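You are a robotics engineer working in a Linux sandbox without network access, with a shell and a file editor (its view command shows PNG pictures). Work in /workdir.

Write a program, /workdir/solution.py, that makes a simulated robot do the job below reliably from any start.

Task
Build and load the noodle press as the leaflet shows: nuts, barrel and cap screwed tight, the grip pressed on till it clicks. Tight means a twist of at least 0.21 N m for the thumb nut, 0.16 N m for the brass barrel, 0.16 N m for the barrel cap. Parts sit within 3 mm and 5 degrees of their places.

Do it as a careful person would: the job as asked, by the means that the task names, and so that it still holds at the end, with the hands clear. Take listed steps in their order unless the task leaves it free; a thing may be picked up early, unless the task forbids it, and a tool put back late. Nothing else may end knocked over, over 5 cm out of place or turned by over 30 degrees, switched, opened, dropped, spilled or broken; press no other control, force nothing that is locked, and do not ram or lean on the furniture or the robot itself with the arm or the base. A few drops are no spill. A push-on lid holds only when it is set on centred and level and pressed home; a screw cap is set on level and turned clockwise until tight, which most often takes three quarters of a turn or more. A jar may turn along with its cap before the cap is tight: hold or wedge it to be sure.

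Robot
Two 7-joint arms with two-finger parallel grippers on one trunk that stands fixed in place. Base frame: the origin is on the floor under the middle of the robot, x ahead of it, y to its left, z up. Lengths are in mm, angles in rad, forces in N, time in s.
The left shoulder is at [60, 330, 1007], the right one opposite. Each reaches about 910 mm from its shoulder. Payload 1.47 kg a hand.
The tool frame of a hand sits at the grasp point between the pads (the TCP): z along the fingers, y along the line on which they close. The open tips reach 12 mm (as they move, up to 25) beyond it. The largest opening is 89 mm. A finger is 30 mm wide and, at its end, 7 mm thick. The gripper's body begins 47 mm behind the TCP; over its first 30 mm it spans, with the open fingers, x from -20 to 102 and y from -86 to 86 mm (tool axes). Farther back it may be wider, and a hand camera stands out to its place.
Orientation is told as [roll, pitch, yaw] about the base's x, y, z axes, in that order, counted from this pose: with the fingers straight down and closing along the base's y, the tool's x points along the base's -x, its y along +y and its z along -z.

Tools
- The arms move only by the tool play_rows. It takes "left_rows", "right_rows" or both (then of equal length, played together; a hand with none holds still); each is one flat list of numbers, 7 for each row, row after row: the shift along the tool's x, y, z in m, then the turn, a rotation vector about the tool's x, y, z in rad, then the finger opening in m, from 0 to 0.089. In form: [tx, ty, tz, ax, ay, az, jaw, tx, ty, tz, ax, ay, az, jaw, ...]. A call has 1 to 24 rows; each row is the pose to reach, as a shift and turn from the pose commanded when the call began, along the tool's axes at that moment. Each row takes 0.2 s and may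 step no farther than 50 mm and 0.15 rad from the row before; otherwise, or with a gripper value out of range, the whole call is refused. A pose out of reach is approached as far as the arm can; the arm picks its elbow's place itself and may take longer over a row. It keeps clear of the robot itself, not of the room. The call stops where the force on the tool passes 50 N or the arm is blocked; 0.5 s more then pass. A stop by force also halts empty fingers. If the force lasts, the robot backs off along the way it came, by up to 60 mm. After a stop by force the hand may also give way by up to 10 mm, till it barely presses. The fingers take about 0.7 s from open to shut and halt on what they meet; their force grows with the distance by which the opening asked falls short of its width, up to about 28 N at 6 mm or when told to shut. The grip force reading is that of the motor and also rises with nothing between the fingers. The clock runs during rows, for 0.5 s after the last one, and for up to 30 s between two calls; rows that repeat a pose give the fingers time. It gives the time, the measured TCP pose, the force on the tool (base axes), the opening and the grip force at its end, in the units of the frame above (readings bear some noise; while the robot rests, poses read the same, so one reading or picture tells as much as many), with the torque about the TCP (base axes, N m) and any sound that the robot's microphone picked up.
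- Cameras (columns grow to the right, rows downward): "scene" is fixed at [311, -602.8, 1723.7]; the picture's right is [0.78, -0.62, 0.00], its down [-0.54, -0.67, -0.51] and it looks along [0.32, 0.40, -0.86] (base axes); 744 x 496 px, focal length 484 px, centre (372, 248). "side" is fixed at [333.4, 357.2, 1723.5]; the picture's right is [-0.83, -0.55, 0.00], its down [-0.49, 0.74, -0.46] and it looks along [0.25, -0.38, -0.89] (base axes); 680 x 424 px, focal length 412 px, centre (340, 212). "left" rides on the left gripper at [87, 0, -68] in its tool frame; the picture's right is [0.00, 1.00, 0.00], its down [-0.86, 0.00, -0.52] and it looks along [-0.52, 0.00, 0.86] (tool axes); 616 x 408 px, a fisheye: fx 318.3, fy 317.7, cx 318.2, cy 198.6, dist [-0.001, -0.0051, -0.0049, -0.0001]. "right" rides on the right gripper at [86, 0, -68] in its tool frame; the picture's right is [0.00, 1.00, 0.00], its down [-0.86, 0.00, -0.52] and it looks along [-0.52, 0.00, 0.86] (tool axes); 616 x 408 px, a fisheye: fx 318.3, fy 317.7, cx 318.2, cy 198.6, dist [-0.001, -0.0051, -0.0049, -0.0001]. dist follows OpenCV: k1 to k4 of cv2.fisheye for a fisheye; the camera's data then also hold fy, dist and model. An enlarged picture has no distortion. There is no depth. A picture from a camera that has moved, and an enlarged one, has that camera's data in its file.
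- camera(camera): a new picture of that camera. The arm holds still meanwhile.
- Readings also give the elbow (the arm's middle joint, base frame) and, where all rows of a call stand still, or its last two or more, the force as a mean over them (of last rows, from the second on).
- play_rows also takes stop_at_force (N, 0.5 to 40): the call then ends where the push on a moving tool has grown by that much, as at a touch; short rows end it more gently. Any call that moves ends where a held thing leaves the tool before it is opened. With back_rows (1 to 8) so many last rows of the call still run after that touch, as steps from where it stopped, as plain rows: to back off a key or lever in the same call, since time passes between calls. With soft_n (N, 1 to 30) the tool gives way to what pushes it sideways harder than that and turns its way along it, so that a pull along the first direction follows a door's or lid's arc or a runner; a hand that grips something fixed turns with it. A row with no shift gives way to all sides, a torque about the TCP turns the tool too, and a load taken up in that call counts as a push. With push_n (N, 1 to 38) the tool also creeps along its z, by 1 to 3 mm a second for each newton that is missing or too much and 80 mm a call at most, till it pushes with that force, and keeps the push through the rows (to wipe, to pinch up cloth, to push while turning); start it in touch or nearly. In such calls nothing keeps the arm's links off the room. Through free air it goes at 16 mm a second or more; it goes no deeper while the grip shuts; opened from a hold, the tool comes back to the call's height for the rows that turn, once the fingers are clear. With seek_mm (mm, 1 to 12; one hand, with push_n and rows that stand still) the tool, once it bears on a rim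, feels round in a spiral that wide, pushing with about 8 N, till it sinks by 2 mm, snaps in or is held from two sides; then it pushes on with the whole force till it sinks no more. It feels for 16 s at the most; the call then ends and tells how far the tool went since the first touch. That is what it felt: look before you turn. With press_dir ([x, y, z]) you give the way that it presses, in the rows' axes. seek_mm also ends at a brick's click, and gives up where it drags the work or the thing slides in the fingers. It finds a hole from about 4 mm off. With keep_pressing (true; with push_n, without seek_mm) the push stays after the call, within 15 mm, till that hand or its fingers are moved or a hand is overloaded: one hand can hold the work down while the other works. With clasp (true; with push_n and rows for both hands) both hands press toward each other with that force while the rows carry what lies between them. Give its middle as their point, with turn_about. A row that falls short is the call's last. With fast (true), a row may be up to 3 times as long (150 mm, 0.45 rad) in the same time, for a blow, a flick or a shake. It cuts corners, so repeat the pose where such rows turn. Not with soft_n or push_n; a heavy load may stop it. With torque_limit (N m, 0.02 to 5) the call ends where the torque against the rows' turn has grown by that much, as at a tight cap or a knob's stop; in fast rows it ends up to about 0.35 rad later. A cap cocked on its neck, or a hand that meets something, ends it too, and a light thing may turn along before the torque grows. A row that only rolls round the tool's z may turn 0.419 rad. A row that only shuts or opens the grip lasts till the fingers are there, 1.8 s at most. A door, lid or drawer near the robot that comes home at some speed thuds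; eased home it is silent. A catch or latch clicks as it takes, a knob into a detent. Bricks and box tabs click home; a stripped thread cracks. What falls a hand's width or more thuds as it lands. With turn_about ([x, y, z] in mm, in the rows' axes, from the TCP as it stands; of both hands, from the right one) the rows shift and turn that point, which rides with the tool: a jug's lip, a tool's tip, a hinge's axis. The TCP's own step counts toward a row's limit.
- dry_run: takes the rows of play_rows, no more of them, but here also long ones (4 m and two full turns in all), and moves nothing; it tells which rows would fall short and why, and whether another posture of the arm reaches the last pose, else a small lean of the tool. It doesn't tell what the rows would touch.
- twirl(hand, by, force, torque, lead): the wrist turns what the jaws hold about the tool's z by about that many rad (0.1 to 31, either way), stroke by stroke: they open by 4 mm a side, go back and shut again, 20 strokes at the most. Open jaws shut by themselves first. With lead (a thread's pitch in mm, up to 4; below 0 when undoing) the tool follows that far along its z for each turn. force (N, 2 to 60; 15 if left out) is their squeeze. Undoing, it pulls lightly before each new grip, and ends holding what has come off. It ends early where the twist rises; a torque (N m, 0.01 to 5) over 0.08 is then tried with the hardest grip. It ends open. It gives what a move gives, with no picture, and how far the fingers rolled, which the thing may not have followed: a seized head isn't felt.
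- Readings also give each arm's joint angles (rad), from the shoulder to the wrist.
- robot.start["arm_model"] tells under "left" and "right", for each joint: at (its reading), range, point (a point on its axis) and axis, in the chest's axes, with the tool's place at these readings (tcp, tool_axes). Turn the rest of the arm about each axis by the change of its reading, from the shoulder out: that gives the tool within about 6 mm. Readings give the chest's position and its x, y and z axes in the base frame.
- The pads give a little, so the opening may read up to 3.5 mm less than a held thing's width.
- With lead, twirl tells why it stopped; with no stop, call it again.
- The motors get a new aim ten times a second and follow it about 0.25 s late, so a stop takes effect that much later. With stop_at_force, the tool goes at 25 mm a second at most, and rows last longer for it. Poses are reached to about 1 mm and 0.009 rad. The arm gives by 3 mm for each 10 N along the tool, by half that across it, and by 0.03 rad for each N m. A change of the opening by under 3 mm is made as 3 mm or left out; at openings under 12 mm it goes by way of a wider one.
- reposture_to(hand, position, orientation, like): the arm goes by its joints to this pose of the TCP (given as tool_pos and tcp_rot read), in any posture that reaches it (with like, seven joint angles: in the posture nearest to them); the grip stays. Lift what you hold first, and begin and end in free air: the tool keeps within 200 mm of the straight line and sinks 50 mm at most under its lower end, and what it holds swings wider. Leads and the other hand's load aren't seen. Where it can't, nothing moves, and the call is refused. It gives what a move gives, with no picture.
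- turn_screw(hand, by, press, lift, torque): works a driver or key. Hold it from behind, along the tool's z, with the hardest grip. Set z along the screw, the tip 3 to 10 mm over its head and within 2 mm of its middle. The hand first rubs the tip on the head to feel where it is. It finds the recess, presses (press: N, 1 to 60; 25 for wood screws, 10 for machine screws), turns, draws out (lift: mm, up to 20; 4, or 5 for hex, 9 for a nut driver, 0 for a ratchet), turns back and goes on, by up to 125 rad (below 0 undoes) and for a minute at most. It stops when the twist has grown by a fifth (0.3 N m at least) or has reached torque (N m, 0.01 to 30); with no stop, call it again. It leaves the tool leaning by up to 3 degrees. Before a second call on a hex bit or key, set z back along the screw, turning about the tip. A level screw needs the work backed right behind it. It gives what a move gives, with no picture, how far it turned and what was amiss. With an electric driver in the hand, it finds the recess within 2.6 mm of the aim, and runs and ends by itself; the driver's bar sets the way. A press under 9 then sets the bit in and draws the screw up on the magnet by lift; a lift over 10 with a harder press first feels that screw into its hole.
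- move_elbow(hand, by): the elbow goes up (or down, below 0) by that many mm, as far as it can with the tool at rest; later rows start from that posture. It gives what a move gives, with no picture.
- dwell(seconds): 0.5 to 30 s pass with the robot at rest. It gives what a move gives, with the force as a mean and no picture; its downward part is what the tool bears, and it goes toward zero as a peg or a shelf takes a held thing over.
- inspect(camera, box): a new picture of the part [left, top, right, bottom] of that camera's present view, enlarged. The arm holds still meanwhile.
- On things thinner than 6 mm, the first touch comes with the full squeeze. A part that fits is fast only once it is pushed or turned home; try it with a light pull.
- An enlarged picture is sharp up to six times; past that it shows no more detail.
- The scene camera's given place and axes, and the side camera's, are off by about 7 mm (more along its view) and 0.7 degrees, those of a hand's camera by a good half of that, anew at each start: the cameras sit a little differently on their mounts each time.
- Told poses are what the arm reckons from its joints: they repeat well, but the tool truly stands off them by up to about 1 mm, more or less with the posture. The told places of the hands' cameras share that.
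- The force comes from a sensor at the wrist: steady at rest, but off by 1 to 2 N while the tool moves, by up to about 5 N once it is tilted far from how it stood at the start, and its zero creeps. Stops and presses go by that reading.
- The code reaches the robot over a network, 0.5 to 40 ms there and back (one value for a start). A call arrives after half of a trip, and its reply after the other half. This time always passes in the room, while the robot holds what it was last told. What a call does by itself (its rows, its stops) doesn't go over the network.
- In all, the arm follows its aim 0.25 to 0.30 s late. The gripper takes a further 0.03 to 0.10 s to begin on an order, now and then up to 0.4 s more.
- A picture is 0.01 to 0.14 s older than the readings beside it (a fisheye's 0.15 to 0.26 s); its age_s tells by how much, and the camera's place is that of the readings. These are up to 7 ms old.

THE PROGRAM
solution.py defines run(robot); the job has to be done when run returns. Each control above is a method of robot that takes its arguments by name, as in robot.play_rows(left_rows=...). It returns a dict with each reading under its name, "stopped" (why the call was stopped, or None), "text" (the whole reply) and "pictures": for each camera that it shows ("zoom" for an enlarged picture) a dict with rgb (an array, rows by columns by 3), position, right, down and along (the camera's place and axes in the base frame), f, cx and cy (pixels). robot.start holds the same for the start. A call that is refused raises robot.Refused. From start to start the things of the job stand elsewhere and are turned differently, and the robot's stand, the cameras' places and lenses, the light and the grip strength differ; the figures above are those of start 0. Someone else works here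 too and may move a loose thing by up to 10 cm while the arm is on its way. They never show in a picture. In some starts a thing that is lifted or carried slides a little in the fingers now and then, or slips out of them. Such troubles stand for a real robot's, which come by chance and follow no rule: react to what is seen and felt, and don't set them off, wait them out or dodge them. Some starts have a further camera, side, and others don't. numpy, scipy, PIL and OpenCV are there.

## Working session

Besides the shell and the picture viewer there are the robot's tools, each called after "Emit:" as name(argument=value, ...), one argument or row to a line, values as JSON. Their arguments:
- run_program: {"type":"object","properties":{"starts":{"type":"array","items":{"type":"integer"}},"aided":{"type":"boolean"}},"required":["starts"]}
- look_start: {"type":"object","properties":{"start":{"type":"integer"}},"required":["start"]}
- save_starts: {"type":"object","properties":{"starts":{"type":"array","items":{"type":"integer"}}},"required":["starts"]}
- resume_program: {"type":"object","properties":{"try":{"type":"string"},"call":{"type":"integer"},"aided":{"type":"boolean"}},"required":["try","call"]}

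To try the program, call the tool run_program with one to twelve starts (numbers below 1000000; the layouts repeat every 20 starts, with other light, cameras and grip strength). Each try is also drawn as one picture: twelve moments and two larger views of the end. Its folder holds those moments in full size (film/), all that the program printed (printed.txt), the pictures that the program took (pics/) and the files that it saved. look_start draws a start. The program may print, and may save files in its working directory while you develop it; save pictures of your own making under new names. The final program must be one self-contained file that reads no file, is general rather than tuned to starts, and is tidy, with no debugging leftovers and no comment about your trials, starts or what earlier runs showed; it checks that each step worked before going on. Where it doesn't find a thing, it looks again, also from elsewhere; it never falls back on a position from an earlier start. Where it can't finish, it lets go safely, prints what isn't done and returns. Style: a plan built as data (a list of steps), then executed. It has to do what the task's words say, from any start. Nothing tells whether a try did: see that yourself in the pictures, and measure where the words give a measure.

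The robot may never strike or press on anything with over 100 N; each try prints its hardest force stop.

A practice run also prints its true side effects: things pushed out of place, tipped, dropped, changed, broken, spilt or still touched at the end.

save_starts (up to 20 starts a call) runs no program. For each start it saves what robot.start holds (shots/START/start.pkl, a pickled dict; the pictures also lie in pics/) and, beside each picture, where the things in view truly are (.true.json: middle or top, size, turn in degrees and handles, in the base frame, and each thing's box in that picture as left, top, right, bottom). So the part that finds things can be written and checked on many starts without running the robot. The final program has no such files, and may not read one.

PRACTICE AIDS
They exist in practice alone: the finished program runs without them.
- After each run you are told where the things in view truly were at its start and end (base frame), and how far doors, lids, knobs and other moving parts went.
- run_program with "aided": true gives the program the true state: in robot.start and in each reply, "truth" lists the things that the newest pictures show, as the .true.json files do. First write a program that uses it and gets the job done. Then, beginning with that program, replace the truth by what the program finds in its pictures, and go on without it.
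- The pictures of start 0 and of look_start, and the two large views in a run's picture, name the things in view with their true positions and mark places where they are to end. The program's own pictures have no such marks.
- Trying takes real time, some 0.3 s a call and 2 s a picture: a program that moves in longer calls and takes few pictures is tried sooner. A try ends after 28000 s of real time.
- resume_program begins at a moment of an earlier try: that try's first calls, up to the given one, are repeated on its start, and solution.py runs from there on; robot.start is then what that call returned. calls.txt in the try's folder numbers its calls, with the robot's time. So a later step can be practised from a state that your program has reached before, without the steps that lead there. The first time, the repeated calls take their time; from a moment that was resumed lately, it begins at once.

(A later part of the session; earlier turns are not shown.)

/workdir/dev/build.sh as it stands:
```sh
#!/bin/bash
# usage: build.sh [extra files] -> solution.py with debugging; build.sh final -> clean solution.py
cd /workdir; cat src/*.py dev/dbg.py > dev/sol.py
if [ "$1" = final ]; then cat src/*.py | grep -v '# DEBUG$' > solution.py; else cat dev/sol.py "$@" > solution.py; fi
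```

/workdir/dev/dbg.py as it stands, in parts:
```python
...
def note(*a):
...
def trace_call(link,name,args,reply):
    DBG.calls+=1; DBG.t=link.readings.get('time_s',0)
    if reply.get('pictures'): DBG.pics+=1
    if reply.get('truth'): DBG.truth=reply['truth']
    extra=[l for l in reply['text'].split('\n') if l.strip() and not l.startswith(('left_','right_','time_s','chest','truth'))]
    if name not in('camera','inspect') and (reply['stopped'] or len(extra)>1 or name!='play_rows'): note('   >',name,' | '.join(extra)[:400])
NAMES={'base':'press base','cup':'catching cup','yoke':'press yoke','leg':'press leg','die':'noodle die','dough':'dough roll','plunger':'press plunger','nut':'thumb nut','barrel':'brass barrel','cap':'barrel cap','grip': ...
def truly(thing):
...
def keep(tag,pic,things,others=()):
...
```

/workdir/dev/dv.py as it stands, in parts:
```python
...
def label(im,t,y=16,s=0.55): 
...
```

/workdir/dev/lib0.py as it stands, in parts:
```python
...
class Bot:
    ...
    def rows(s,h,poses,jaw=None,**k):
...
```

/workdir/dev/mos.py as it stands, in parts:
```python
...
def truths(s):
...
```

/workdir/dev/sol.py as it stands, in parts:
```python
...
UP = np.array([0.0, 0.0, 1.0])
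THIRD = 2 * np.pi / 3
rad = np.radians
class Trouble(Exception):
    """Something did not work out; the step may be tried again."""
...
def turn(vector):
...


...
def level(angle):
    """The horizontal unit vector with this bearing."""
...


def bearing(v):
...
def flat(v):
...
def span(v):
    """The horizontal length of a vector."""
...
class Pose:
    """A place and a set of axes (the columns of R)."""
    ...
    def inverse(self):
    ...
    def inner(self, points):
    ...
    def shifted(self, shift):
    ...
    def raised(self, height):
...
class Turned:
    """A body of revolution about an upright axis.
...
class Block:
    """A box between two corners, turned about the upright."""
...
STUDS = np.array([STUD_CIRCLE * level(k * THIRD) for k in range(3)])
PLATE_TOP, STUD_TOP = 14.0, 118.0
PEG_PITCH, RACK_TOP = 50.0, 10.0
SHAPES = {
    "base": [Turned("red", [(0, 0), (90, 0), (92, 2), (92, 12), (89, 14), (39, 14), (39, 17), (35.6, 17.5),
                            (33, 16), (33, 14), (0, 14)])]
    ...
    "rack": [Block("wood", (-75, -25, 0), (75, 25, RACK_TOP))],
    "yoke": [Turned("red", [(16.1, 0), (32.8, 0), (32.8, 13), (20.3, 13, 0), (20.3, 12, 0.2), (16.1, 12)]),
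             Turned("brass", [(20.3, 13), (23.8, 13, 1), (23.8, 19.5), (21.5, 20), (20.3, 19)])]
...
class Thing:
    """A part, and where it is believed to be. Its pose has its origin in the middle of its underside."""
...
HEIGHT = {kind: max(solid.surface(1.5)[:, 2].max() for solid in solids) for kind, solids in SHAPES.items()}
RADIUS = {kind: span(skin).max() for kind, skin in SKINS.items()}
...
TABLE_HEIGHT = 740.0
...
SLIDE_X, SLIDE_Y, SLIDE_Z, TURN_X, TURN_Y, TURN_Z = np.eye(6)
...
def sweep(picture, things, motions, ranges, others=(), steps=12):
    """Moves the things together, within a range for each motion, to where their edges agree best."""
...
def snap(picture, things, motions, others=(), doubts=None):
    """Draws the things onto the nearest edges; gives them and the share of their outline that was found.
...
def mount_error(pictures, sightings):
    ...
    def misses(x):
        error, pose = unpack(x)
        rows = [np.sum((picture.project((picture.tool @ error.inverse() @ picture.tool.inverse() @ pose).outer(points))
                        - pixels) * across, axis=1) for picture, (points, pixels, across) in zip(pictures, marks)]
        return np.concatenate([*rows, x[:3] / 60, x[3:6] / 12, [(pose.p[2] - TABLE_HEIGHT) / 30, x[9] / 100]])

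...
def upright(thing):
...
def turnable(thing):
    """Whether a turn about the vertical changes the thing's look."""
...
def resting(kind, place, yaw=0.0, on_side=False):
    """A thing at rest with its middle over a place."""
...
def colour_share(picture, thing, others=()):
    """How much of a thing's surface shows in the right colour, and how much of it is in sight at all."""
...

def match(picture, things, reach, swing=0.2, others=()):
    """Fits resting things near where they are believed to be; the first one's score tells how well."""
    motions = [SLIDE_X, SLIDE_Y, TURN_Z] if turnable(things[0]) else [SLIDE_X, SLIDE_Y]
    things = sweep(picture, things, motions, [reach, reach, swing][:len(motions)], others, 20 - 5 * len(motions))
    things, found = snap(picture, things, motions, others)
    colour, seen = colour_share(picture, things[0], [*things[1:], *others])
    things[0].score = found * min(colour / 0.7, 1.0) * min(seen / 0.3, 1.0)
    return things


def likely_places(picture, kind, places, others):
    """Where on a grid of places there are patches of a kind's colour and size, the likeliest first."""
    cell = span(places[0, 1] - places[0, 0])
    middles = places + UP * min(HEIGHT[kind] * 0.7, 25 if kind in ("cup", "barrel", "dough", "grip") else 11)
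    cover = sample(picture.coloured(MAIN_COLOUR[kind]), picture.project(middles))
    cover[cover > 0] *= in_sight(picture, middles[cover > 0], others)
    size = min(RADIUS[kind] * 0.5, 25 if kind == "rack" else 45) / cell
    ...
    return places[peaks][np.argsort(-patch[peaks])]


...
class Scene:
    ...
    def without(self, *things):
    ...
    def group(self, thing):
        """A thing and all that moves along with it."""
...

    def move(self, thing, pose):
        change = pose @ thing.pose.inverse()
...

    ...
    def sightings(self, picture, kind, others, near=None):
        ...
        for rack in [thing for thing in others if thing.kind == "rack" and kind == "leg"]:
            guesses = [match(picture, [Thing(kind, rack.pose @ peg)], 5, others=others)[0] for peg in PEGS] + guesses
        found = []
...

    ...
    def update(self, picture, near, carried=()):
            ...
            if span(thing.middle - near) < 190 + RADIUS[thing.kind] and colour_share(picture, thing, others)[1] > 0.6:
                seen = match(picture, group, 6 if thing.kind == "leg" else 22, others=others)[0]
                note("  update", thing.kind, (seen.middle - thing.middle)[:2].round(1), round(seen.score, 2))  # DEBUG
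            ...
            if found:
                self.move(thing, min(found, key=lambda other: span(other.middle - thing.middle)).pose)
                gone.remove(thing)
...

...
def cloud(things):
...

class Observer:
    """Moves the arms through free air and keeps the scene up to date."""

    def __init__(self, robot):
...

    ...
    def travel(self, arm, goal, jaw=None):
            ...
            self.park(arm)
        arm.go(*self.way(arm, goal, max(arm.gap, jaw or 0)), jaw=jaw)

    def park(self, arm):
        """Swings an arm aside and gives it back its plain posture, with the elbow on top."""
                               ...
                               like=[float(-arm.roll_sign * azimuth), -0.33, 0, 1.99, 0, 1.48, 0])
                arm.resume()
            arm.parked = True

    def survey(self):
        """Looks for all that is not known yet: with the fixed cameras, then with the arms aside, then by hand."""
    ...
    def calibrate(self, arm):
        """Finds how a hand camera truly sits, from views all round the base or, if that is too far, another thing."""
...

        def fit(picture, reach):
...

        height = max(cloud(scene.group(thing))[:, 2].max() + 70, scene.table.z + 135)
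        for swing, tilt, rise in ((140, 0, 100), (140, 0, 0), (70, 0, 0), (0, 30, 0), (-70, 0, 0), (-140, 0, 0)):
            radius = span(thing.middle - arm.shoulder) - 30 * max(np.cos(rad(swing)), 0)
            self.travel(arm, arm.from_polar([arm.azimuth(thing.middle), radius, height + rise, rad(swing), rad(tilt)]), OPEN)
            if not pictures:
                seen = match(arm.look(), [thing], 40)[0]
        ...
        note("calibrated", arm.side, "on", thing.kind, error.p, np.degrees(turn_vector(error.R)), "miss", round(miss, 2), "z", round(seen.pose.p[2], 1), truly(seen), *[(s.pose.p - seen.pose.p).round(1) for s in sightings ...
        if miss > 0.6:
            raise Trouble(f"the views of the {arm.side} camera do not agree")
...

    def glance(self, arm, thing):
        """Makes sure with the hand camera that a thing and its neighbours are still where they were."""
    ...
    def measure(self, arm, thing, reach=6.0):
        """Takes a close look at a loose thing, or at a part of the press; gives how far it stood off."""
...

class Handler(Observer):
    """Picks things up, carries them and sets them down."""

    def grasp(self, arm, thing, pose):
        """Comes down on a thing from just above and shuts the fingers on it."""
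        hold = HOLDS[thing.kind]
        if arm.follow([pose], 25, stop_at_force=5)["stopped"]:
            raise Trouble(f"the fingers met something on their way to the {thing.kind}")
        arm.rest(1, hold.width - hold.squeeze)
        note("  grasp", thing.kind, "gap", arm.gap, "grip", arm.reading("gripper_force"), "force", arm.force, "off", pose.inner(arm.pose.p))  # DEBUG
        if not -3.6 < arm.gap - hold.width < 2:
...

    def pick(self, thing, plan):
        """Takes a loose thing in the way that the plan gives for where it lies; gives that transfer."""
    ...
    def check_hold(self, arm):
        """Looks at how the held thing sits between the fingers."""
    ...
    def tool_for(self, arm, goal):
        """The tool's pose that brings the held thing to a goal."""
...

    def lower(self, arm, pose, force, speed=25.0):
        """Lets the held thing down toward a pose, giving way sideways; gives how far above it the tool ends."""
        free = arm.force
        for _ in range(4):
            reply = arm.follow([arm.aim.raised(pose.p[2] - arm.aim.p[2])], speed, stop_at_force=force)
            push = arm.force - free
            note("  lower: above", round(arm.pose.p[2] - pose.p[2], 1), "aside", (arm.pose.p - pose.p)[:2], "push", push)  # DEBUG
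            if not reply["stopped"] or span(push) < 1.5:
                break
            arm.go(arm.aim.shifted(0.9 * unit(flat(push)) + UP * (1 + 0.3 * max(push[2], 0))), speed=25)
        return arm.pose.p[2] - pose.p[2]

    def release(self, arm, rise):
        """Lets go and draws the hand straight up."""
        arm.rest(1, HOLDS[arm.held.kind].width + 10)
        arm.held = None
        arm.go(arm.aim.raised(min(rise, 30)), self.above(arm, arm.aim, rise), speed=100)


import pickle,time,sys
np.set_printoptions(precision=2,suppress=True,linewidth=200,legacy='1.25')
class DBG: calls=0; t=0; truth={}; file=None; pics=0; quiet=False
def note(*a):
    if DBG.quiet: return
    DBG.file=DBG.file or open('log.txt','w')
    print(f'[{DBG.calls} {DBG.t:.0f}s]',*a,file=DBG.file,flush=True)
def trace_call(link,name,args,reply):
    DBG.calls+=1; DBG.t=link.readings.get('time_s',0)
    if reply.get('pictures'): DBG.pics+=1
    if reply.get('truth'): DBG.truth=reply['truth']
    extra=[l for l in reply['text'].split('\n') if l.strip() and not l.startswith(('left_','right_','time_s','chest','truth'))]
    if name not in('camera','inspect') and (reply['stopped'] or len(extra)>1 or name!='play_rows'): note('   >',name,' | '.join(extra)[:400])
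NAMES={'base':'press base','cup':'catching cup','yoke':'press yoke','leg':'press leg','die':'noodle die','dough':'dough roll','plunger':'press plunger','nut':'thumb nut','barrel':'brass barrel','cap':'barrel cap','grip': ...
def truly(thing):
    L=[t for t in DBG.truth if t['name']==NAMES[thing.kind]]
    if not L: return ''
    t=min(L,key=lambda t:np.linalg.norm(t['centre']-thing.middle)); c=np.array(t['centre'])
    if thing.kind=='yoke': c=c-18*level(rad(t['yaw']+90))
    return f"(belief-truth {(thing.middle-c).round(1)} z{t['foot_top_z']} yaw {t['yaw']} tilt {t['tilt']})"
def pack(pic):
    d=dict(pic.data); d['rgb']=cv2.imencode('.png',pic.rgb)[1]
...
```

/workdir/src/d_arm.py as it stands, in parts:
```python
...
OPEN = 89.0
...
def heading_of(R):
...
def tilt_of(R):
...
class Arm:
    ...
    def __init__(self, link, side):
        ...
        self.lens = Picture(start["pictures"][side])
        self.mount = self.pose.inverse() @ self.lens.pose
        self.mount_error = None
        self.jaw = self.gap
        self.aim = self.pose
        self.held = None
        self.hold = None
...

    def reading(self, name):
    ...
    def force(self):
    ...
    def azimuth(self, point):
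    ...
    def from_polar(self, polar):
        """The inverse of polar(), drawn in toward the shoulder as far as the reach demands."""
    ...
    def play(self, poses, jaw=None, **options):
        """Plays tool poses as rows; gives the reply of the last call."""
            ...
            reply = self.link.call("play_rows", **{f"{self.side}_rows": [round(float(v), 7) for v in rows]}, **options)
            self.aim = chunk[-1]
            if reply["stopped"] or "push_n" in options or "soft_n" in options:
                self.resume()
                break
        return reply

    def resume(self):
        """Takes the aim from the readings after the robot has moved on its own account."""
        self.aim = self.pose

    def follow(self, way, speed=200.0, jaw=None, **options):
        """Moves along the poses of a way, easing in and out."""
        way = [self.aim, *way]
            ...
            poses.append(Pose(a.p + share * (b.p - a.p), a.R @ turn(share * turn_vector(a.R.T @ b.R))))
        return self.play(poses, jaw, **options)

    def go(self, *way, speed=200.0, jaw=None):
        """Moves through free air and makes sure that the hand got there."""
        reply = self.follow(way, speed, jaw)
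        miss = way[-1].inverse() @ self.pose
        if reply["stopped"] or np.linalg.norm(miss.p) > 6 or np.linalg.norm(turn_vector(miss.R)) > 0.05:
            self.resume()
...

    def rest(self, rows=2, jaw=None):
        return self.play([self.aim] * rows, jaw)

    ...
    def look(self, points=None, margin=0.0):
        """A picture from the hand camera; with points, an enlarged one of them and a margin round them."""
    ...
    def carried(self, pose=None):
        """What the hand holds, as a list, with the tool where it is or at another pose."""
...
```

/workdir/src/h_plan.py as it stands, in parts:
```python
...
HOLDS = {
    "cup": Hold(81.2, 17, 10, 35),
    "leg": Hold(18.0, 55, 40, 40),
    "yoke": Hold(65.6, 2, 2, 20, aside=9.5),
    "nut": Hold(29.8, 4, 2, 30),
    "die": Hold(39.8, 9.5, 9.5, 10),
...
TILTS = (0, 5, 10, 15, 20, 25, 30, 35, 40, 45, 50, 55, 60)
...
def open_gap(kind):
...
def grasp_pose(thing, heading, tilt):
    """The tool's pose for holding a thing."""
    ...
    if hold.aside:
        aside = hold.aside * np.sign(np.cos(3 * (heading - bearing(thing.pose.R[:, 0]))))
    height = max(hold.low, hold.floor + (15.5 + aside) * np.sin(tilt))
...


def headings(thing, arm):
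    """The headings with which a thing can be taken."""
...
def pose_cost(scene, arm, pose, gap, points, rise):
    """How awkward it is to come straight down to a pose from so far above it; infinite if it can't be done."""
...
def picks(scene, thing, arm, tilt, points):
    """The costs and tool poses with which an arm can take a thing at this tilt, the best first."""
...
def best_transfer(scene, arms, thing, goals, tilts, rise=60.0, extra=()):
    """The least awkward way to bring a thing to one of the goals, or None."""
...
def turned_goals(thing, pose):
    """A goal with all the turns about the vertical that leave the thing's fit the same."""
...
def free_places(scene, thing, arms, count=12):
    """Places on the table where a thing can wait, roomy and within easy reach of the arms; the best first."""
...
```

View /tmp/a.png

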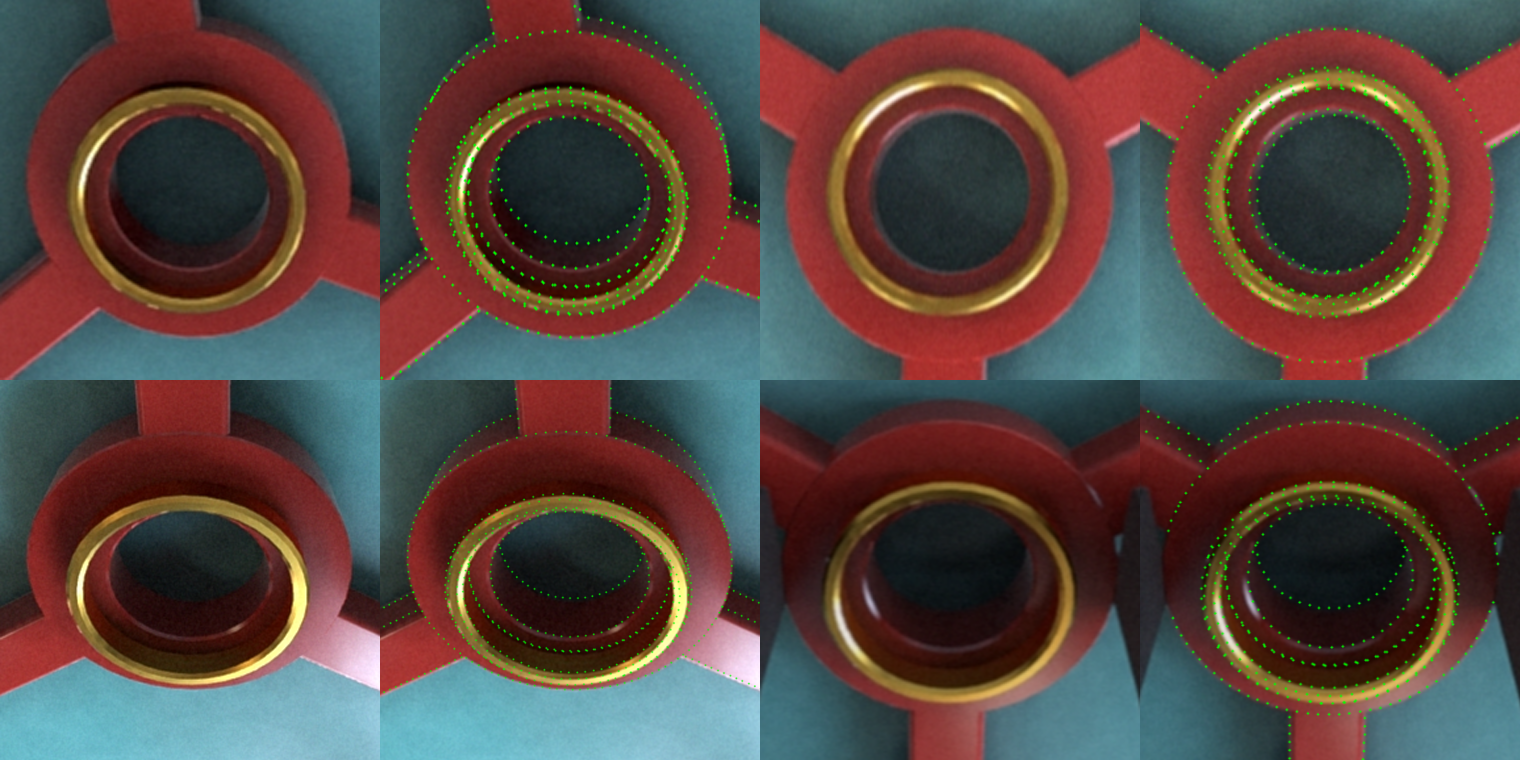

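```bash
cd /workdir; cat > dev/ed.py <<'E'
import glob
def sub(name,old,new,count=1):
    f=glob.glob(f'/workdir/src/{name}_*.py')[0] if len(name)==1 else name; s=open(f).read()
    assert old in s,(f,old); open(f,'w').write(s.replace(old,new) if count==0 else s.replace(old,new,count))
def between(name,a,b,new):
    f=glob.glob(f'/workdir/src/{name}_*.py')[0] if len(name)==1 else name; s=open(f).read()
    i=s.index(a); j=s.index(b,i+1) if b else len(s); open(f,'w').write(s[:i]+new+s[j:])
E
cd dev; python - <<'E'
from ed import *
between('b','    "base": [','    "cup"','''    "base": [Turned("red", [(0, 0), (90, 0), (92, 2), (92, 12.5), (89.2, 16), (38.9, 16), (38.9, 18), (35.8, 18),
                            (34.8, 16), (0, 16)], weight=0.6)]
    + [Turned("mirror", [(0, 16), (4, 16, 0), (4, 104, 0), (0, 104)], at, 0.5) for at in STUDS]
    + [Turned("steel", STUD_TIP, at, 3) for at in STUDS],
    "tip": [Turned("steel", STUD_TIP)],
''')
between('b','    "yoke": [','    "nut"','''    "yoke": [Turned("red", [(16.2, 0), (31.8, 0), (32.8, 1), (32.8, 13), (20.5, 13, 0), (20.5, 12.8, 0.2), (16.2, 12.8)]),
             Turned("brass", [(20.5, 13), (23.9, 13, 1), (23.9, 19.3), (23.2, 20), (21.5, 20), (20.5, 19)])]
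    + [Turned("red", [(4.6, 0), (12.4, 0), (12.4, 13), (6.3, 13), (4.6, 11.3, 1)], at) for at in STUDS]
    + [Block("red", (30, -8.1, 2.3), (64, 8.1, 11), k * THIRD) for k in range(3)],
''')
sub('b','PLATE_TOP, STUD_TOP = 14.0, 118.0','STUD_TIP = [(0, 104), (4, 104, 0.1), (4, 116.3), (2.8, 118), (0, 118)]')
# arm
sub('d','''            self.aim = chunk[-1]
            if reply["stopped"] or "push_n" in options or "soft_n" in options:
                self.resume()
                break
        return reply

    def resume(self):
        """Takes the aim from the readings after the robot has moved on its own account."""
        self.aim = self.pose
''','''            if reply["stopped"]:
                break
        return reply
''')
sub('d','        self.aim = self.pose\n','')
sub('d','self.aim','self.pose',0)
sub('d','            self.resume()\n','')
sub('d','def follow(self, way, speed=200.0, jaw=None, **options):\n        """Moves along the poses of a way, easing in and out."""','def follow(self, way, speed=200.0, jaw=None, still=0, **options):\n        """Moves along the poses of a way, easing in and out, and then stands still for some rows."""')
sub('d','return self.play(poses, jaw, **options)','return self.play(poses + poses[-1:] * still, jaw, **options)')
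sub('d','reply = self.follow(way, speed, jaw)','reply = self.follow(way, speed, jaw, still=2)')
sub('d','np.linalg.norm(miss.p) > 6','np.linalg.norm(miss.p) > 10')
sub('d','''    def rest(self''','''    def go_exactly(self, pose, speed=100.0):
        """Comes down to a pose in a long move and short ones that take out its miss."""
        self.go(pose.raised(4), speed=speed)
        self.go(pose.raised(2), speed=25)
        if span(self.pose.p - pose.p) > 0.3:
            self.go(pose, speed=25)

    def rest(self''')
sub('i','                arm.resume()\n','')
sub('i','arm.aim','arm.pose',0)
sub('h','aside = hold.aside * np.sign','aside = -hold.aside * np.sign')
sub('e','x[:3] / 60, x[3:6] / 12, [(pose.p[2] - TABLE_HEIGHT) / 30, x[9] / 100]','x[:3] / 15, x[3:6] / 3.5, [(pose.p[2] - TABLE_HEIGHT) / 4, x[9] / 100]')
between('f','def match(','def likely_places','''def match(picture, things, reach, swing=0.2, others=()):
    """Fits resting things near where they are believed to be; the first one's score tells how well."""
    motions = [SLIDE_X, SLIDE_Y, TURN_Z] if turnable(things[0]) else [SLIDE_X, SLIDE_Y]
    swept = sweep(picture, things, motions, [reach, reach, swing][:len(motions)], others, 20 - 5 * len(motions))
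    if things[0].kind == "base":
        swept = sweep(picture, snap(picture, swept, motions[:2], others)[0], [TURN_Z], [2 * swing], others, 60)
    things, found = max((snap(picture, start, motions, others) for start in (things, swept)), key=lambda fit: fit[1])
    colour, seen = colour_share(picture, things[0], [*things[1:], *others])
    return [replace(things[0], score=found * min(colour / 0.7, 1.0) * min(seen / 0.3, 1.0)), *things[1:]]


''')
between('i','        for swing, tilt, rise in','            if not pictures:','''        for swing, tilt, rise, short, aside in CALIBRATION_VIEWS:
            radius = span(thing.middle - arm.shoulder) - short
            view = [arm.azimuth(thing.middle) + aside / radius, radius, height + rise, rad(swing), rad(tilt)]
            self.travel(arm, arm.from_polar(view), OPEN)
''')
sub('i','''

class Observer:''','''
# Swing and tilt in degrees; then how far above its lowest view, short of the thing and beside it the hand stands.
CALIBRATION_VIEWS = ((140, 0, 100, 0, 0), (140, 0, 0, 0, 0), (70, 0, 0, 10, 0), (0, 25, 20, 60, 90), (0, 25, 0, 40, -70),
                     (-70, 0, 0, 10, 0), (-140, 0, 0, 0, 0))


class Observer:''')
sub('i','''        arm.go(*self.way(arm, goal, max(arm.gap, jaw or 0)), jaw=jaw)
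''','''        arm.go(*self.way(arm, goal, max(arm.gap, jaw or 0)), jaw=jaw)
        note("  travel", arm.side, goal.p.round(), "joints", arm.reading("joint angles"), "off", (arm.pose.p - goal.p).round(1))  # DEBUG
''')
sub('i','''        if miss > 0.6:''','''        [keep(f"cal{n}", p, [s]) for n, (p, s) in enumerate(zip(pictures, sightings))]  # DEBUG
        if miss > 0.6:''')
sub('g','''    def move(self, thing, pose):''','''    def forget(self, thing):
        self.loose = [other for other in self.loose if other not in self.group(thing)]

    def move(self, thing, pose):''')
sub('g','self.move(thing, min(found, key=lambda other: span(other.middle - thing.middle)).pose)','self.move(thing, min(found, key=lambda other: np.linalg.norm(other.middle - thing.middle)).pose)')
sub('g','6 if thing.kind == "leg" else 22','16 if thing.kind == "leg" else 22')
sub('g','[Thing(kind, rack.pose @ peg)], 5, others=others)','[Thing(kind, rack.pose @ peg)], 12, others=others)')
sub('/workdir/dev/dbg.py',"('left_','right_','time_s','chest','truth')","('left','right','time_s','chest','truth')")
sub('/workdir/dev/dbg.py',"if name not in('camera','inspect') and (reply['stopped'] or len(extra)>1 or name!='play_rows')","extra=[l for l in extra if 'changed by as much as was asked' not in l]\n    if name not in('camera','inspect') and (extra or name!='play_rows')")
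open('/workdir/src/h_plan.py','a').write('''def standing_transfer(scene, arms, thing):
    """A way to stand a lying thing on its foot, or None."""
    tilts, points = (55, 60, 65), cloud(scene.without(thing))
    for arm in [arm for arm in arms if any(picks(scene, thing, arm, rad(tilt), points) for tilt in tilts)]:
        goals = [Pose(place, turn(UP * (arm.azimuth(place) + rad(yaw))))
                 for place in free_places(scene, thing, [arm]) for yaw in range(120, 241, 20)]
        transfer = best_transfer(scene, [arm], thing, goals, tilts)
        if transfer:
            return transfer
    return None


def staging_transfer(scene, arms, thing, onward):
    """A way to bring a thing to a free place from which onward() finds a way on, or None."""
    options, present, points = [], thing.pose, cloud(scene.without(thing))
    builder = min(arms, key=lambda arm: span(scene.base.middle - arm.shoulder))
    for arm in [arm for arm in arms if any(picks(scene, thing, arm, rad(tilt), points) for tilt in TILTS)]:
        enough = len(options) + 3
        for place in free_places(scene, thing, [arm, builder]):
            goals = [resting(thing.kind, place, arm.azimuth(place) + rad(yaw), not upright(thing)).pose
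                     for yaw in (range(0, 360, 15) if upright(thing) else [180])]
            first = best_transfer(scene, [arm], thing, goals, TILTS) if len(options) < enough else None
            if first:
                thing.pose = first.goal
                second = onward()
                thing.pose = present
                options += [replace(first, cost=first.cost + second.cost)] if second else []
    return min(options, key=lambda transfer: transfer.cost, default=None)


''')
between('j','    def lower(',None,'''    def lower(self, arm, pose, force, speed=25.0):
        """Lets the held thing down toward a pose, giving way sideways, till it bears with that force.

        Gives how far above the pose the tool ends.
        """
        free, stalls = arm.force, 0
        while stalls < 2 and arm.pose.p[2] > pose.p[2] + 1.2:
            above = arm.pose.p[2] - pose.p[2]
            arm.follow([pose.raised(max(above - 30, 8) if above > 12 else 0)], speed if above > 12 else min(speed, 8),
                       stop_at_force=force)
            push = arm.force - free
            stalls = stalls + 1 if arm.pose.p[2] - pose.p[2] > above - 0.8 else 0
            note("  lower: above", round(arm.pose.p[2] - pose.p[2], 1), "aside", (arm.pose.p - pose.p)[:2], "push", push)  # DEBUG
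            if span(push) > 1.5:
                pose = pose.shifted(flat(arm.pose.p - pose.p) + SIDE_GIVE * flat(push))
            elif arm.pose.p[2] < pose.p[2] + 6:
                break
        return arm.pose.p[2] - pose.p[2]

    def release(self, arm, rise):
        """Lets go and draws the hand straight up."""
        arm.rest(1, arm.gap + 11)
        arm.held = None
        arm.go(arm.pose.raised(min(rise, 30)), self.above(arm, arm.pose, rise), speed=100)

    def relocate(self, thing, plan):
        """Brings a thing to another place or attitude on the table."""
        transfer = self.pick(thing, plan)
        arm = transfer.arm
        self.travel(arm, self.above(arm, self.tool_for(arm, transfer.goal), 60))
        self.check_hold(arm)
        pose = self.tool_for(arm, transfer.goal)
        arm.go(pose.raised(8), speed=100)
        self.lower(arm, pose.raised(-4), 6)
        thing.pose = transfer.goal
        self.scene.loose.append(thing)
        self.release(arm, HEIGHT[thing.kind] + 30)


''')
sub('j','arm.aim','arm.pose',0)
sub('j','''

class Handler''','''
SIDE_GIVE = 0.15


class Handler''')
sub('j','''        if arm.follow([pose], 25, stop_at_force=5)["stopped"]:''','''        if arm.follow([pose.raised(arm.pose.p[2] - pose.p[2] - 4), pose], 25, stop_at_force=5)["stopped"]:''')
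E
cd ..; cat > src/k_build.py <<'E'
# ---------------------------------------------------------------- building the press


@dataclass(frozen=True)
class Step:
    """One part of the leaflet. Heights are those of the part's underside over the table."""
    kind: str
    meets: float            # where it first meets the press
    rests: float            # where it is let go, or begins to be screwed or pressed
    seat: float             # where it ends
    on_stud: bool = False
    twist: float = 0.0      # the least twist at which it is tight
    pitch: float = 0.0
    clicks: bool = False
    force: float = 6.0      # with which it is set down


class Builder(Handler):
    """Carries out the steps."""

    def seats(self, step):
        """The free places of a step's part, as poses counted from the base."""
        base = self.scene.base
        taken = [base.pose.inner(part.pose.p) for part in self.scene.press if part.kind == step.kind]
        places = [place for place in (STUDS if step.on_stud else [np.zeros(3)]) if all(span(place - t) > 20 for t in taken)]
        return [Pose(place + UP * step.seat) for place in places]

    def headroom(self, step):
        """How far over its resting height a part has to be to pass over the press."""
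        return max(cloud(self.scene.press)[:, 2].max() + 15 - self.scene.base.pose.p[2] - step.rests, 25)

    def press_transfer(self, step, thing):
        goals = [goal for seat in self.seats(step)
                 for goal in turned_goals(thing, self.scene.base.pose @ seat.raised(step.rests - step.seat))]
        tilts = [tilt for tilt in TILTS if tilt <= HOLDS[thing.kind].tilt]
        return best_transfer(self.scene, self.arms, thing, goals, tilts, self.headroom(step))

    def fetch(self, step):
        """Gets a step's part into a hand, by way of other places if need be; gives the arm and the part's seat."""
        scene = self.scene
        thing = min((thing for thing in scene.loose if thing.kind == step.kind), key=lambda thing: span(thing.middle))
        if not upright(thing):
            self.relocate(thing, self.make_feasible(thing, lambda: standing_transfer(scene, self.arms, thing)))
        transfer = self.pick(thing, self.make_feasible(thing, lambda: self.press_transfer(step, thing)))
        chosen = scene.base.pose.inverse() @ transfer.goal
        seat = min(self.seats(step), key=lambda seat: span(seat.p - chosen.p))
        return transfer.arm, min(turned_goals(thing, seat), key=lambda goal: np.linalg.norm(goal.R - chosen.R))

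    def make_feasible(self, thing, plan):
        """Moves a thing to a better place if the plan finds no way from where it lies; gives the plan."""
        if not plan():
            self.relocate(thing, lambda: staging_transfer(self.scene, self.arms, thing, plan))
        return plan

    def sight(self, arm, step, seat):
        """Looks at the press, and closely at the piece of it that takes a part; gives the seat in the base frame."""
        scene = self.scene
        self.glance(arm, scene.base)
        picture = arm.look(cloud(scene.press), 6)
        seen = match(picture, scene.press, 4, 0.04, arm.carried())
        note("  press", (seen[0].middle - scene.base.middle)[:2], round(seen[0].score, 2), round(np.degrees(bearing(seen[0].pose.R[:, 0])) - 90, 1), truly(seen[0]))  # DEBUG
        keep("press", picture, seen, arm.carried())  # DEBUG
        scene.move(scene.base, seen[0].pose)
        goal = scene.base.pose @ seat
        if step.on_stud:
            host = Thing("tip", goal.raised(-step.seat))
            others = [part for part in scene.press if part is not scene.base]
        else:
            host = next((part for part in reversed(scene.press) if part.kind in ("yoke", "barrel", "plunger")), None)
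            others = [part for part in scene.press if part is not host]
        if host:
            top = host.points[host.points[:, 2] > host.points[:, 2].max() - 30]
            picture = arm.look(top[span(top - goal.p) < 35], 10)
            seen = match(picture, [host], 3, 0.01, others + arm.carried())[0]
            note("  host", host.kind, (seen.middle - host.middle)[:2], round(seen.score, 2))  # DEBUG
            keep("host", picture, [seen], others + arm.carried())  # DEBUG
            if seen.score > 0.3:
                goal = goal.shifted(seen.pose.p - host.pose.p)
        return goal

    def insert(self, arm, step, seat):
        """Brings the held part down on its seat until it rests there."""
        scene, rise = self.scene, self.headroom(step)
        pose = self.tool_for(arm, scene.base.pose @ seat.raised(step.rests - step.seat))
        back = (min(RADIUS[step.kind], 30) + 12) * min(0.6 + 2 * np.sin(tilt_of(pose.R)), 1.5)
        self.travel(arm, self.above(arm, pose.shifted(-back * level(heading_of(pose.R))), rise + 10))
        self.check_hold(arm)
        pose = self.tool_for(arm, self.sight(arm, step, seat).raised(step.rests - step.seat))
        arm.go(pose.raised(rise), speed=100)
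        arm.go_exactly(pose.raised(step.meets - step.rests + 3))
        short = self.lower(arm, pose.raised(-4), step.force) - 4
        note("  rests at", scene.base.pose.inner(arm.carried()[0].pose.p), "short", round(short, 1))  # DEBUG

    def stroke_range(self, thing):
        """The arm, the tilt and the first and last heading with which a part can be turned farthest at one go."""
        options, points = [], cloud(self.scene.without(thing))
        for arm, tilt in itertools.product(self.arms, rad(np.array([0, 10, 20, 30]))):
            turns = headings(thing, arm)[::-1]
            costs = [pose_cost(self.scene, arm, grasp_pose(thing, heading, tilt), open_gap(thing.kind), points, 40)
                     for heading in turns]
            options += [(turns[run][0] - turns[run][-1] - 2 * tilt, arm, tilt, turns[run][0], turns[run][-1])
                        for run in ndimage.find_objects(ndimage.label(np.isfinite(costs))[0])]
        if not options:
            raise Trouble(f"the {thing.kind} cannot be turned where it is")
        return max(options, key=lambda option: option[0])[1:]

    def screw(self, step, thing):
        """Turns a part down its thread, stroke by stroke, and tightens it."""
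        arm, tilt, first, last = self.stroke_range(thing)
        note("screw", thing.kind, arm.side, np.degrees([tilt, first - last]))  # DEBUG
        hold, gap = HOLDS[thing.kind], open_gap(thing.kind)
        if not arm.mount_error:
            self.calibrate(arm)
        self.travel(arm, grasp_pose(thing, first, tilt).raised(40), gap + 10)
        self.glance(arm, self.scene.base)
        self.measure(arm, thing, 3)
        self.grasp(arm, thing, grasp_pose(thing, first, tilt))
        def tw(): return round(arm.reading("torque")[2] + np.cross(arm.pose.p - thing.pose.p, arm.force)[2] / 1000, 3)
        for n in range(int(60 / (first - last))):
            start, pivot = arm.pose, thing.pose.p
            way = [start.turned(-UP * angle, pivot).raised(-step.pitch * angle / (2 * np.pi))
                   for angle in np.linspace(0, first - last, int((first - last) / 0.14) + 2)[1:]]
            f0 = arm.force
            reply = arm.play(way, torque_limit=0.12)
            turned = (heading_of(start.R) - heading_of(arm.pose.R) + 0.3) % (2 * np.pi) - 0.3
            thing.pose = thing.pose.raised(-step.pitch * turned / (2 * np.pi))
            if n % 3 == 0 or reply["stopped"] or thing.kind != "nut": arm.look()
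            note("  stroke", round(turned, 2), "gap", arm.gap, "force", f0, arm.force, "twist", tw(), truly(thing))
            if reply["stopped"]:
                for k in range(10):
                    arm.play([arm.pose.turned(-UP * 0.05, pivot)] * 2)
                    note("    tighten", round(heading_of(arm.pose.R), 3), tw(), arm.force, arm.reading("gripper_force"))
                    if tw() > 0.5: break
                break
            arm.rest(1, gap - 6)
            arm.go(*[grasp_pose(thing, heading, tilt) for heading in np.linspace(last, first, 20)])
            arm.rest(1, hold.width - hold.squeeze)
        self.release(arm, 40)

    def perform(self, step):
        arm, seat = self.fetch(step)
        thing = arm.held
        self.insert(arm, step, seat)
        thing.pose = (self.scene.base.pose @ seat).raised(arm.carried()[0].pose.p[2] - 740 - step.seat if step.twist else 0)
        self.scene.press.append(thing)
        if step.clicks:
            for k in range(12):
                arm.play([arm.pose.raised(-1.5)] * 2)
                note("    push", arm.pose.p, arm.force)
                if arm.force[2] > 36: break
        self.release(arm, self.headroom(step))
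        arm.look(); note("  placed", truly(thing))  # DEBUG
        if step.twist:
            self.screw(step, thing)
            thing.pose = self.scene.base.pose @ seat
            arm.look(); note("  screwed", truly(thing), truly(self.scene.base))  # DEBUG


E
cat > src/l_run.py <<'E'
# ---------------------------------------------------------------- the plan

PLAN = [
    Step("cup", meets=18, rests=16, seat=16),
    *[Step("leg", meets=118, rests=16, seat=16, on_stud=True)] * 3,
    Step("yoke", meets=118, rests=91, seat=91),
    *[Step("nut", meets=118, rests=111, seat=104, on_stud=True, twist=0.21, pitch=1.25)] * 3,
    Step("die", meets=111, rests=104, seat=104),
    Step("barrel", meets=120, rests=106, seat=104, twist=0.16, pitch=1.5),
    Step("dough", meets=179, rests=168, seat=120, force=3),
    Step("plunger", meets=179, rests=155, seat=155, force=3),
    Step("cap", meets=242, rests=173, seat=171, twist=0.16, pitch=1.5),
    Step("grip", meets=242, rests=234, seat=230, clicks=True),
]


def run(robot):
    builder = Builder(robot)
    builder.survey()
    for step in PLAN:
        builder.perform(step)


E
dev/build.sh; python -c "import solution"; sed -i "s/^SE=.*/SE=[(s.kind,s.rests) for s in PLAN]/" dev/plan.py; cat >> dev/plan.py <<'E'
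    th=truths(s); S.press=th[:1]; S.loose=th[1:]; o=''
    for t in S.loose:
        if t.kind!='rack':
            c=min([c for a in arms for x in TILTS for c,p in picks(S,t,a,rad(x),cloud(S.without(t)))[:1]],default=999)
            if c>40: o+=f' {t.kind}:{c:.0f}'
    print('    bare',o)
E
OMP_NUM_THREADS=1 python dev/plan.py 2 19 6 8 10
```

```text
2  cu:r5/28 le:r25/39 le:l10/23 le:l25/38 yo:r10/13 nu:r5/6 nu:r0/0 nu:r10/10 di:r0/3 do:r10/10 pl:r0/0 CA:NONE gr:r0/0 2
    bare  cap:77
19  CU:30r30 le:r15/28 le:l10/23 le:l25/38 yo:l20/21 nu:r20/23 nu:r0/0 nu:r0/0 di:r0/0 DO:NONE pl:r0/0 ca:r0/22 gr:r0/1 1
    bare  dough:53
6  cu:r0/15 le:l25/38 le:l0/13 le:l15/28 yo:l10/11 nu:r10/11 nu:l0/0 nu:r0/0 di:r0/0 DO:83r40 pl:r25/28 ca:r0/22 gr:r10/14 2
    bare  dough:46
8  CU:36r35 le:r25/43 le:l10/23 le:l25/38 yo:r10/12 nu:r5/6 nu:r0/0 NU:NONE di:r0/0 do:r35/35 pl:r0/0 ca:r20/31 gr:r0/0 1
    bare  nut:55
10  cu:r0/17 le:l35/48 le:l10/23 le:l25/38 yo:l20/22 nu:r5/5 nu:r0/0 nu:r0/0 DI:71r40 do:r0/0 pl:r20/23 ca:r0/22 gr:r0/0 2
    bare  die:42
```

Emit:
run_program(
  starts=[17,7,4],
  aided=true,
)

```text
start 17: the program crashed; ended at 1010 s after 511 calls; force stops 0; side effects: none; picture: runs/010_start17/film.png
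truly, at the start (base frame, mm): press base middle [477.0, -507.0, 799.0], turned -138.0 degrees; catching cup middle [608.0, -611.0, 756.0], turned 139.0 degrees; press yoke middle [663.0, -354.0, 750.0], turned -84.0 degrees; press leg middle [741.0, -168.0, 787.0], turned -155.0 degrees; press leg middle [762.0, -214.0, 787.0], turned -155.0 degrees; press leg middle [783.0, -259.0, 787.0], turned -155.0 degrees; noodle die middle [332.0, -626.0, 748.0], turned -155.0 degrees; dough roll middle [271.0, -701.0, 757.0], turned -19.0 degrees; press plunger middle [360.0, -431.0, 783.0], turned -49.0 degrees; thumb nut middle [505.0, -311.0, 748.0], turned -8.0 degrees; thumb nut middle [572.0, -243.0, 748.0], turned -12.0 degrees; thumb nut middle [624.0, -197.0, 748.0], turned 44.0 degrees; brass barrel middle [152.0, -777.0, 767.0], turned 34.0 degrees; barrel cap middle [503.0, -713.0, 748.0], turned -24.0 degrees; plunger grip middle [236.0, -634.0, 755.0], turned 48.0 degrees
truly, at the end (base frame, mm): press base middle [477.0, -507.0, 799.0], turned -138.0 degrees; catching cup middle [478.0, -506.0, 772.0], turned 11.0 degrees; press yoke middle [490.0, -520.0, 841.0], turned -138.0 degrees; press leg middle [406.0, -521.0, 793.0], turned -144.0 degrees; press leg middle [526.0, -560.0, 793.0], turned -146.0 degrees; press leg middle [499.0, -439.0, 793.0], turned -176.0 degrees; noodle die middle [478.0, -506.0, 852.0], turned -132.0 degrees; dough roll middle [271.0, -701.0, 757.0], turned -19.0 degrees; press plunger middle [360.0, -431.0, 783.0], turned -49.0 degrees; thumb nut middle [499.0, -438.0, 852.0], turned -39.0 degrees; thumb nut middle [407.0, -522.0, 852.0], turned -62.0 degrees; thumb nut middle [525.0, -560.0, 852.0], turned -7.0 degrees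; brass barrel middle [559.0, -293.0, 777.0], turned 10.0 degrees; barrel cap middle [503.0, -713.0, 748.0], turned -24.0 degrees; plunger grip middle [236.0, -634.0, 755.0], turned 48.0 degrees; peg board middle [762.0, -213.0, 754.0], turned -155.0 degrees
Traceback (most recent call last):
  File "solution.py", line 1616, in run
    builder.perform(step)
    ~~~~~~~~~~~~~~~^^^^^^
  File "solution.py", line 1578, in perform
    arm, seat = self.fetch(step)
                ~~~~~~~~~~^^^^^^
  File "solution.py", line 1481, in fetch
    transfer = self.pick(thing, self.make_feasible(thing, lambda: self.press_transfer(step, thing)))
  File "solution.py", line 1359, in pick
    self.glance(arm, thing)
    ~~~~~~~~~~~^^^^^^^^^^^^
  File "solution.py", line 1314, in glance
    raise Lost(thing)
<run_path>.Lost: the barrel is not where it was

start 7: the program crashed; ended at 1160 s after 573 calls; force stops 0; side effects: none; picture: runs/010_start7/film.png
truly, at the start (base frame, mm): press base middle [691.0, -55.0, 799.0], turned -96.0 degrees; catching cup middle [779.0, -233.0, 756.0], turned -176.0 degrees; press yoke middle [700.0, 142.0, 750.0], turned 90.0 degrees; press leg middle [634.0, 327.0, 787.0], turned -72.0 degrees; press leg middle [682.0, 343.0, 787.0], turned -72.0 degrees; press leg middle [729.0, 359.0, 787.0], turned -72.0 degrees; noodle die middle [589.0, -279.0, 748.0], turned 76.0 degrees; dough roll middle [535.0, -114.0, 757.0], turned -91.0 degrees; press plunger middle [510.0, -353.0, 783.0], turned 178.0 degrees; thumb nut middle [594.0, 166.0, 748.0], turned 69.0 degrees; thumb nut middle [597.0, 250.0, 748.0], turned 177.0 degrees; thumb nut middle [545.0, 70.0, 748.0], turned 37.0 degrees; brass barrel middle [739.0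, -450.0, 767.0], turned 16.0 degrees; barrel cap middle [646.0, -351.0, 748.0], turned 175.0 degrees; plunger grip middle [614.0, -463.0, 755.0], turned 124.0 degrees; peg board middle [682.0, 343.0, 754.0], turned -72.0 degrees
truly, at the end (base frame, mm): press base middle [688.0, -56.0, 799.0], turned -98.0 degrees; catching cup middle [688.0, -54.0, 772.0], turned 106.0 degrees; press yoke middle [682.0, -39.0, 841.0], turned 22.0 degrees; press leg middle [661.0, 11.0, 793.0], turned -105.0 degrees; press leg middle [644.0, -113.0, 793.0], turned -105.0 degrees; press leg middle [759.0, -67.0, 793.0], turned -101.0 degrees; noodle die middle [689.0, -55.0, 852.0], turned 99.0 degrees; dough roll middle [535.0, -114.0, 757.0], turned -91.0 degrees; press plunger middle [510.0, -353.0, 783.0], turned 178.0 degrees; thumb nut middle [661.0, 11.0, 852.0], turned 39.0 degrees; thumb nut middle [759.0, -66.0, 852.0], turned 141.0 degrees; thumb nut middle [644.0, -113.0, 852.0], turned 6.0 degrees; brass barrel middle [739.0, -450.0, 767.0], turned 16.0 degrees; barrel cap middle [646.0, -351.0, 748.0], turned 175.0 degrees; plunger grip middle [614.0, -463.0, 755.0], turned 124.0 degrees; noodle press leaflet middle [1020.0, -177.0, 873.0], turned -89.0 degrees
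Traceback (most recent call last):
  File "solution.py", line 1616, in run
    builder.perform(step)
    ~~~~~~~~~~~~~~~^^^^^^
  File "solution.py", line 1578, in perform
    arm, seat = self.fetch(step)
                ~~~~~~~~~~^^^^^^
  File "solution.py", line 1480, in fetch
    self.relocate(thing, self.make_feasible(thing, lambda: standing_transfer(scene, self.arms, thing)))
                         ~~~~~~~~~~~~~~~~~~^^^^^^^^^^^^^^^^^^^^^^^^^^^^^^^^^^^^^^^^^^^^^^^^^^^^^^^^^^^
  File "solution.py", line 1489, in make_feasible
    self.relocate(thing, lambda: staging_transfer(self.scene, self.arms, thing, plan))
    ~~~~~~~~~~~~~^^^^^^^^^^^^^^^^^^^^^^^^^^^^^^^^^^^^^^^^^^^^^^^^^^^^^^^^^^^^^^^^^^^^^
  File "solution.py", line 1426, in relocate
    transfer = self.pick(thing, plan)
  File "solution.py", line 1352, in pick
    raise Trouble(f"the {thing.kind} cannot be taken where it lies")
<run_path>.Trouble: the barrel cannot be taken where it lies

start 4: the program crashed; ended at 82 s after 42 calls; force stops 0; side effects: none; picture: runs/010_start4/film.png
truly, at the start (base frame, mm): press base middle [687.0, -43.0, 799.0], turned -1.0 degrees; catching cup middle [832.0, -230.0, 756.0], turned 72.0 degrees; press yoke middle [808.0, 165.0, 750.0], turned -118.0 degrees; press leg middle [615.0, 349.0, 787.0], turned -103.0 degrees; press leg middle [663.0, 338.0, 787.0], turned -103.0 degrees; press leg middle [712.0, 327.0, 787.0], turned -103.0 degrees; noodle die middle [543.0, -76.0, 748.0], turned 69.0 degrees; dough roll middle [555.0, -361.0, 757.0], turned 16.0 degrees; press plunger middle [570.0, -476.0, 783.0], turned -154.0 degrees; thumb nut middle [546.0, 20.0, 748.0], turned -77.0 degrees; thumb nut middle [544.0, 299.0, 748.0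], turned -39.0 degrees; thumb nut middle [837.0, 314.0, 748.0], turned -41.0 degrees; brass barrel middle [647.0, -288.0, 767.0], turned 156.0 degrees; barrel cap middle [548.0, -241.0, 748.0], turned -66.0 degrees; plunger grip middle [768.0, -426.0, 755.0], turned -24.0 degrees; peg board middle [663.0, 338.0, 754.0], turned -103.0 degrees
truly, at the end (base frame, mm): press base middle [687.0, -43.0, 799.0], turned -1.0 degrees; catching cup middle [832.0, -230.0, 756.0], turned 72.0 degrees; press yoke middle [808.0, 165.0, 750.0], turned -118.0 degrees; press leg middle [615.0, 349.0, 787.0], turned -103.0 degrees; press leg middle [663.0, 338.0, 787.0], turned -103.0 degrees; press leg middle [712.0, 327.0, 787.0], turned -103.0 degrees; noodle die middle [543.0, -76.0, 748.0], turned 69.0 degrees; dough roll middle [555.0, -361.0, 757.0], turned 16.0 degrees; press plunger middle [570.0, -476.0, 783.0], turned -154.0 degrees; thumb nut middle [546.0, 20.0, 748.0], turned -77.0 degrees; thumb nut middle [544.0, 299.0, 748.0], turned -39.0 degrees; thumb nut middle [837.0, 314.0, 748.0], turned -41.0 degrees; brass barrel middle [647.0, -288.0, 767.0], turned 156.0 degrees; barrel cap middle [548.0, -241.0, 748.0], turned -66.0 degrees; plunger grip middle [768.0, -426.0, 755.0], turned -24.0 degrees; noodle press leaflet middle [1029.0, 56.0, 873.0], turned -93.0 degrees
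Traceback (most recent call last):
  File "solution.py", line 1616, in run
    builder.perform(step)
    ~~~~~~~~~~~~~~~^^^^^^
  File "solution.py", line 1578, in perform
    arm, seat = self.fetch(step)
                ~~~~~~~~~~^^^^^^
  File "solution.py", line 1481, in fetch
    transfer = self.pick(thing, self.make_feasible(thing, lambda: self.press_transfer(step, thing)))
  File "solution.py", line 1352, in pick
    raise Trouble(f"the {thing.kind} cannot be taken where it lies")
<run_path>.Trouble: the cup cannot be taken where it lies
```

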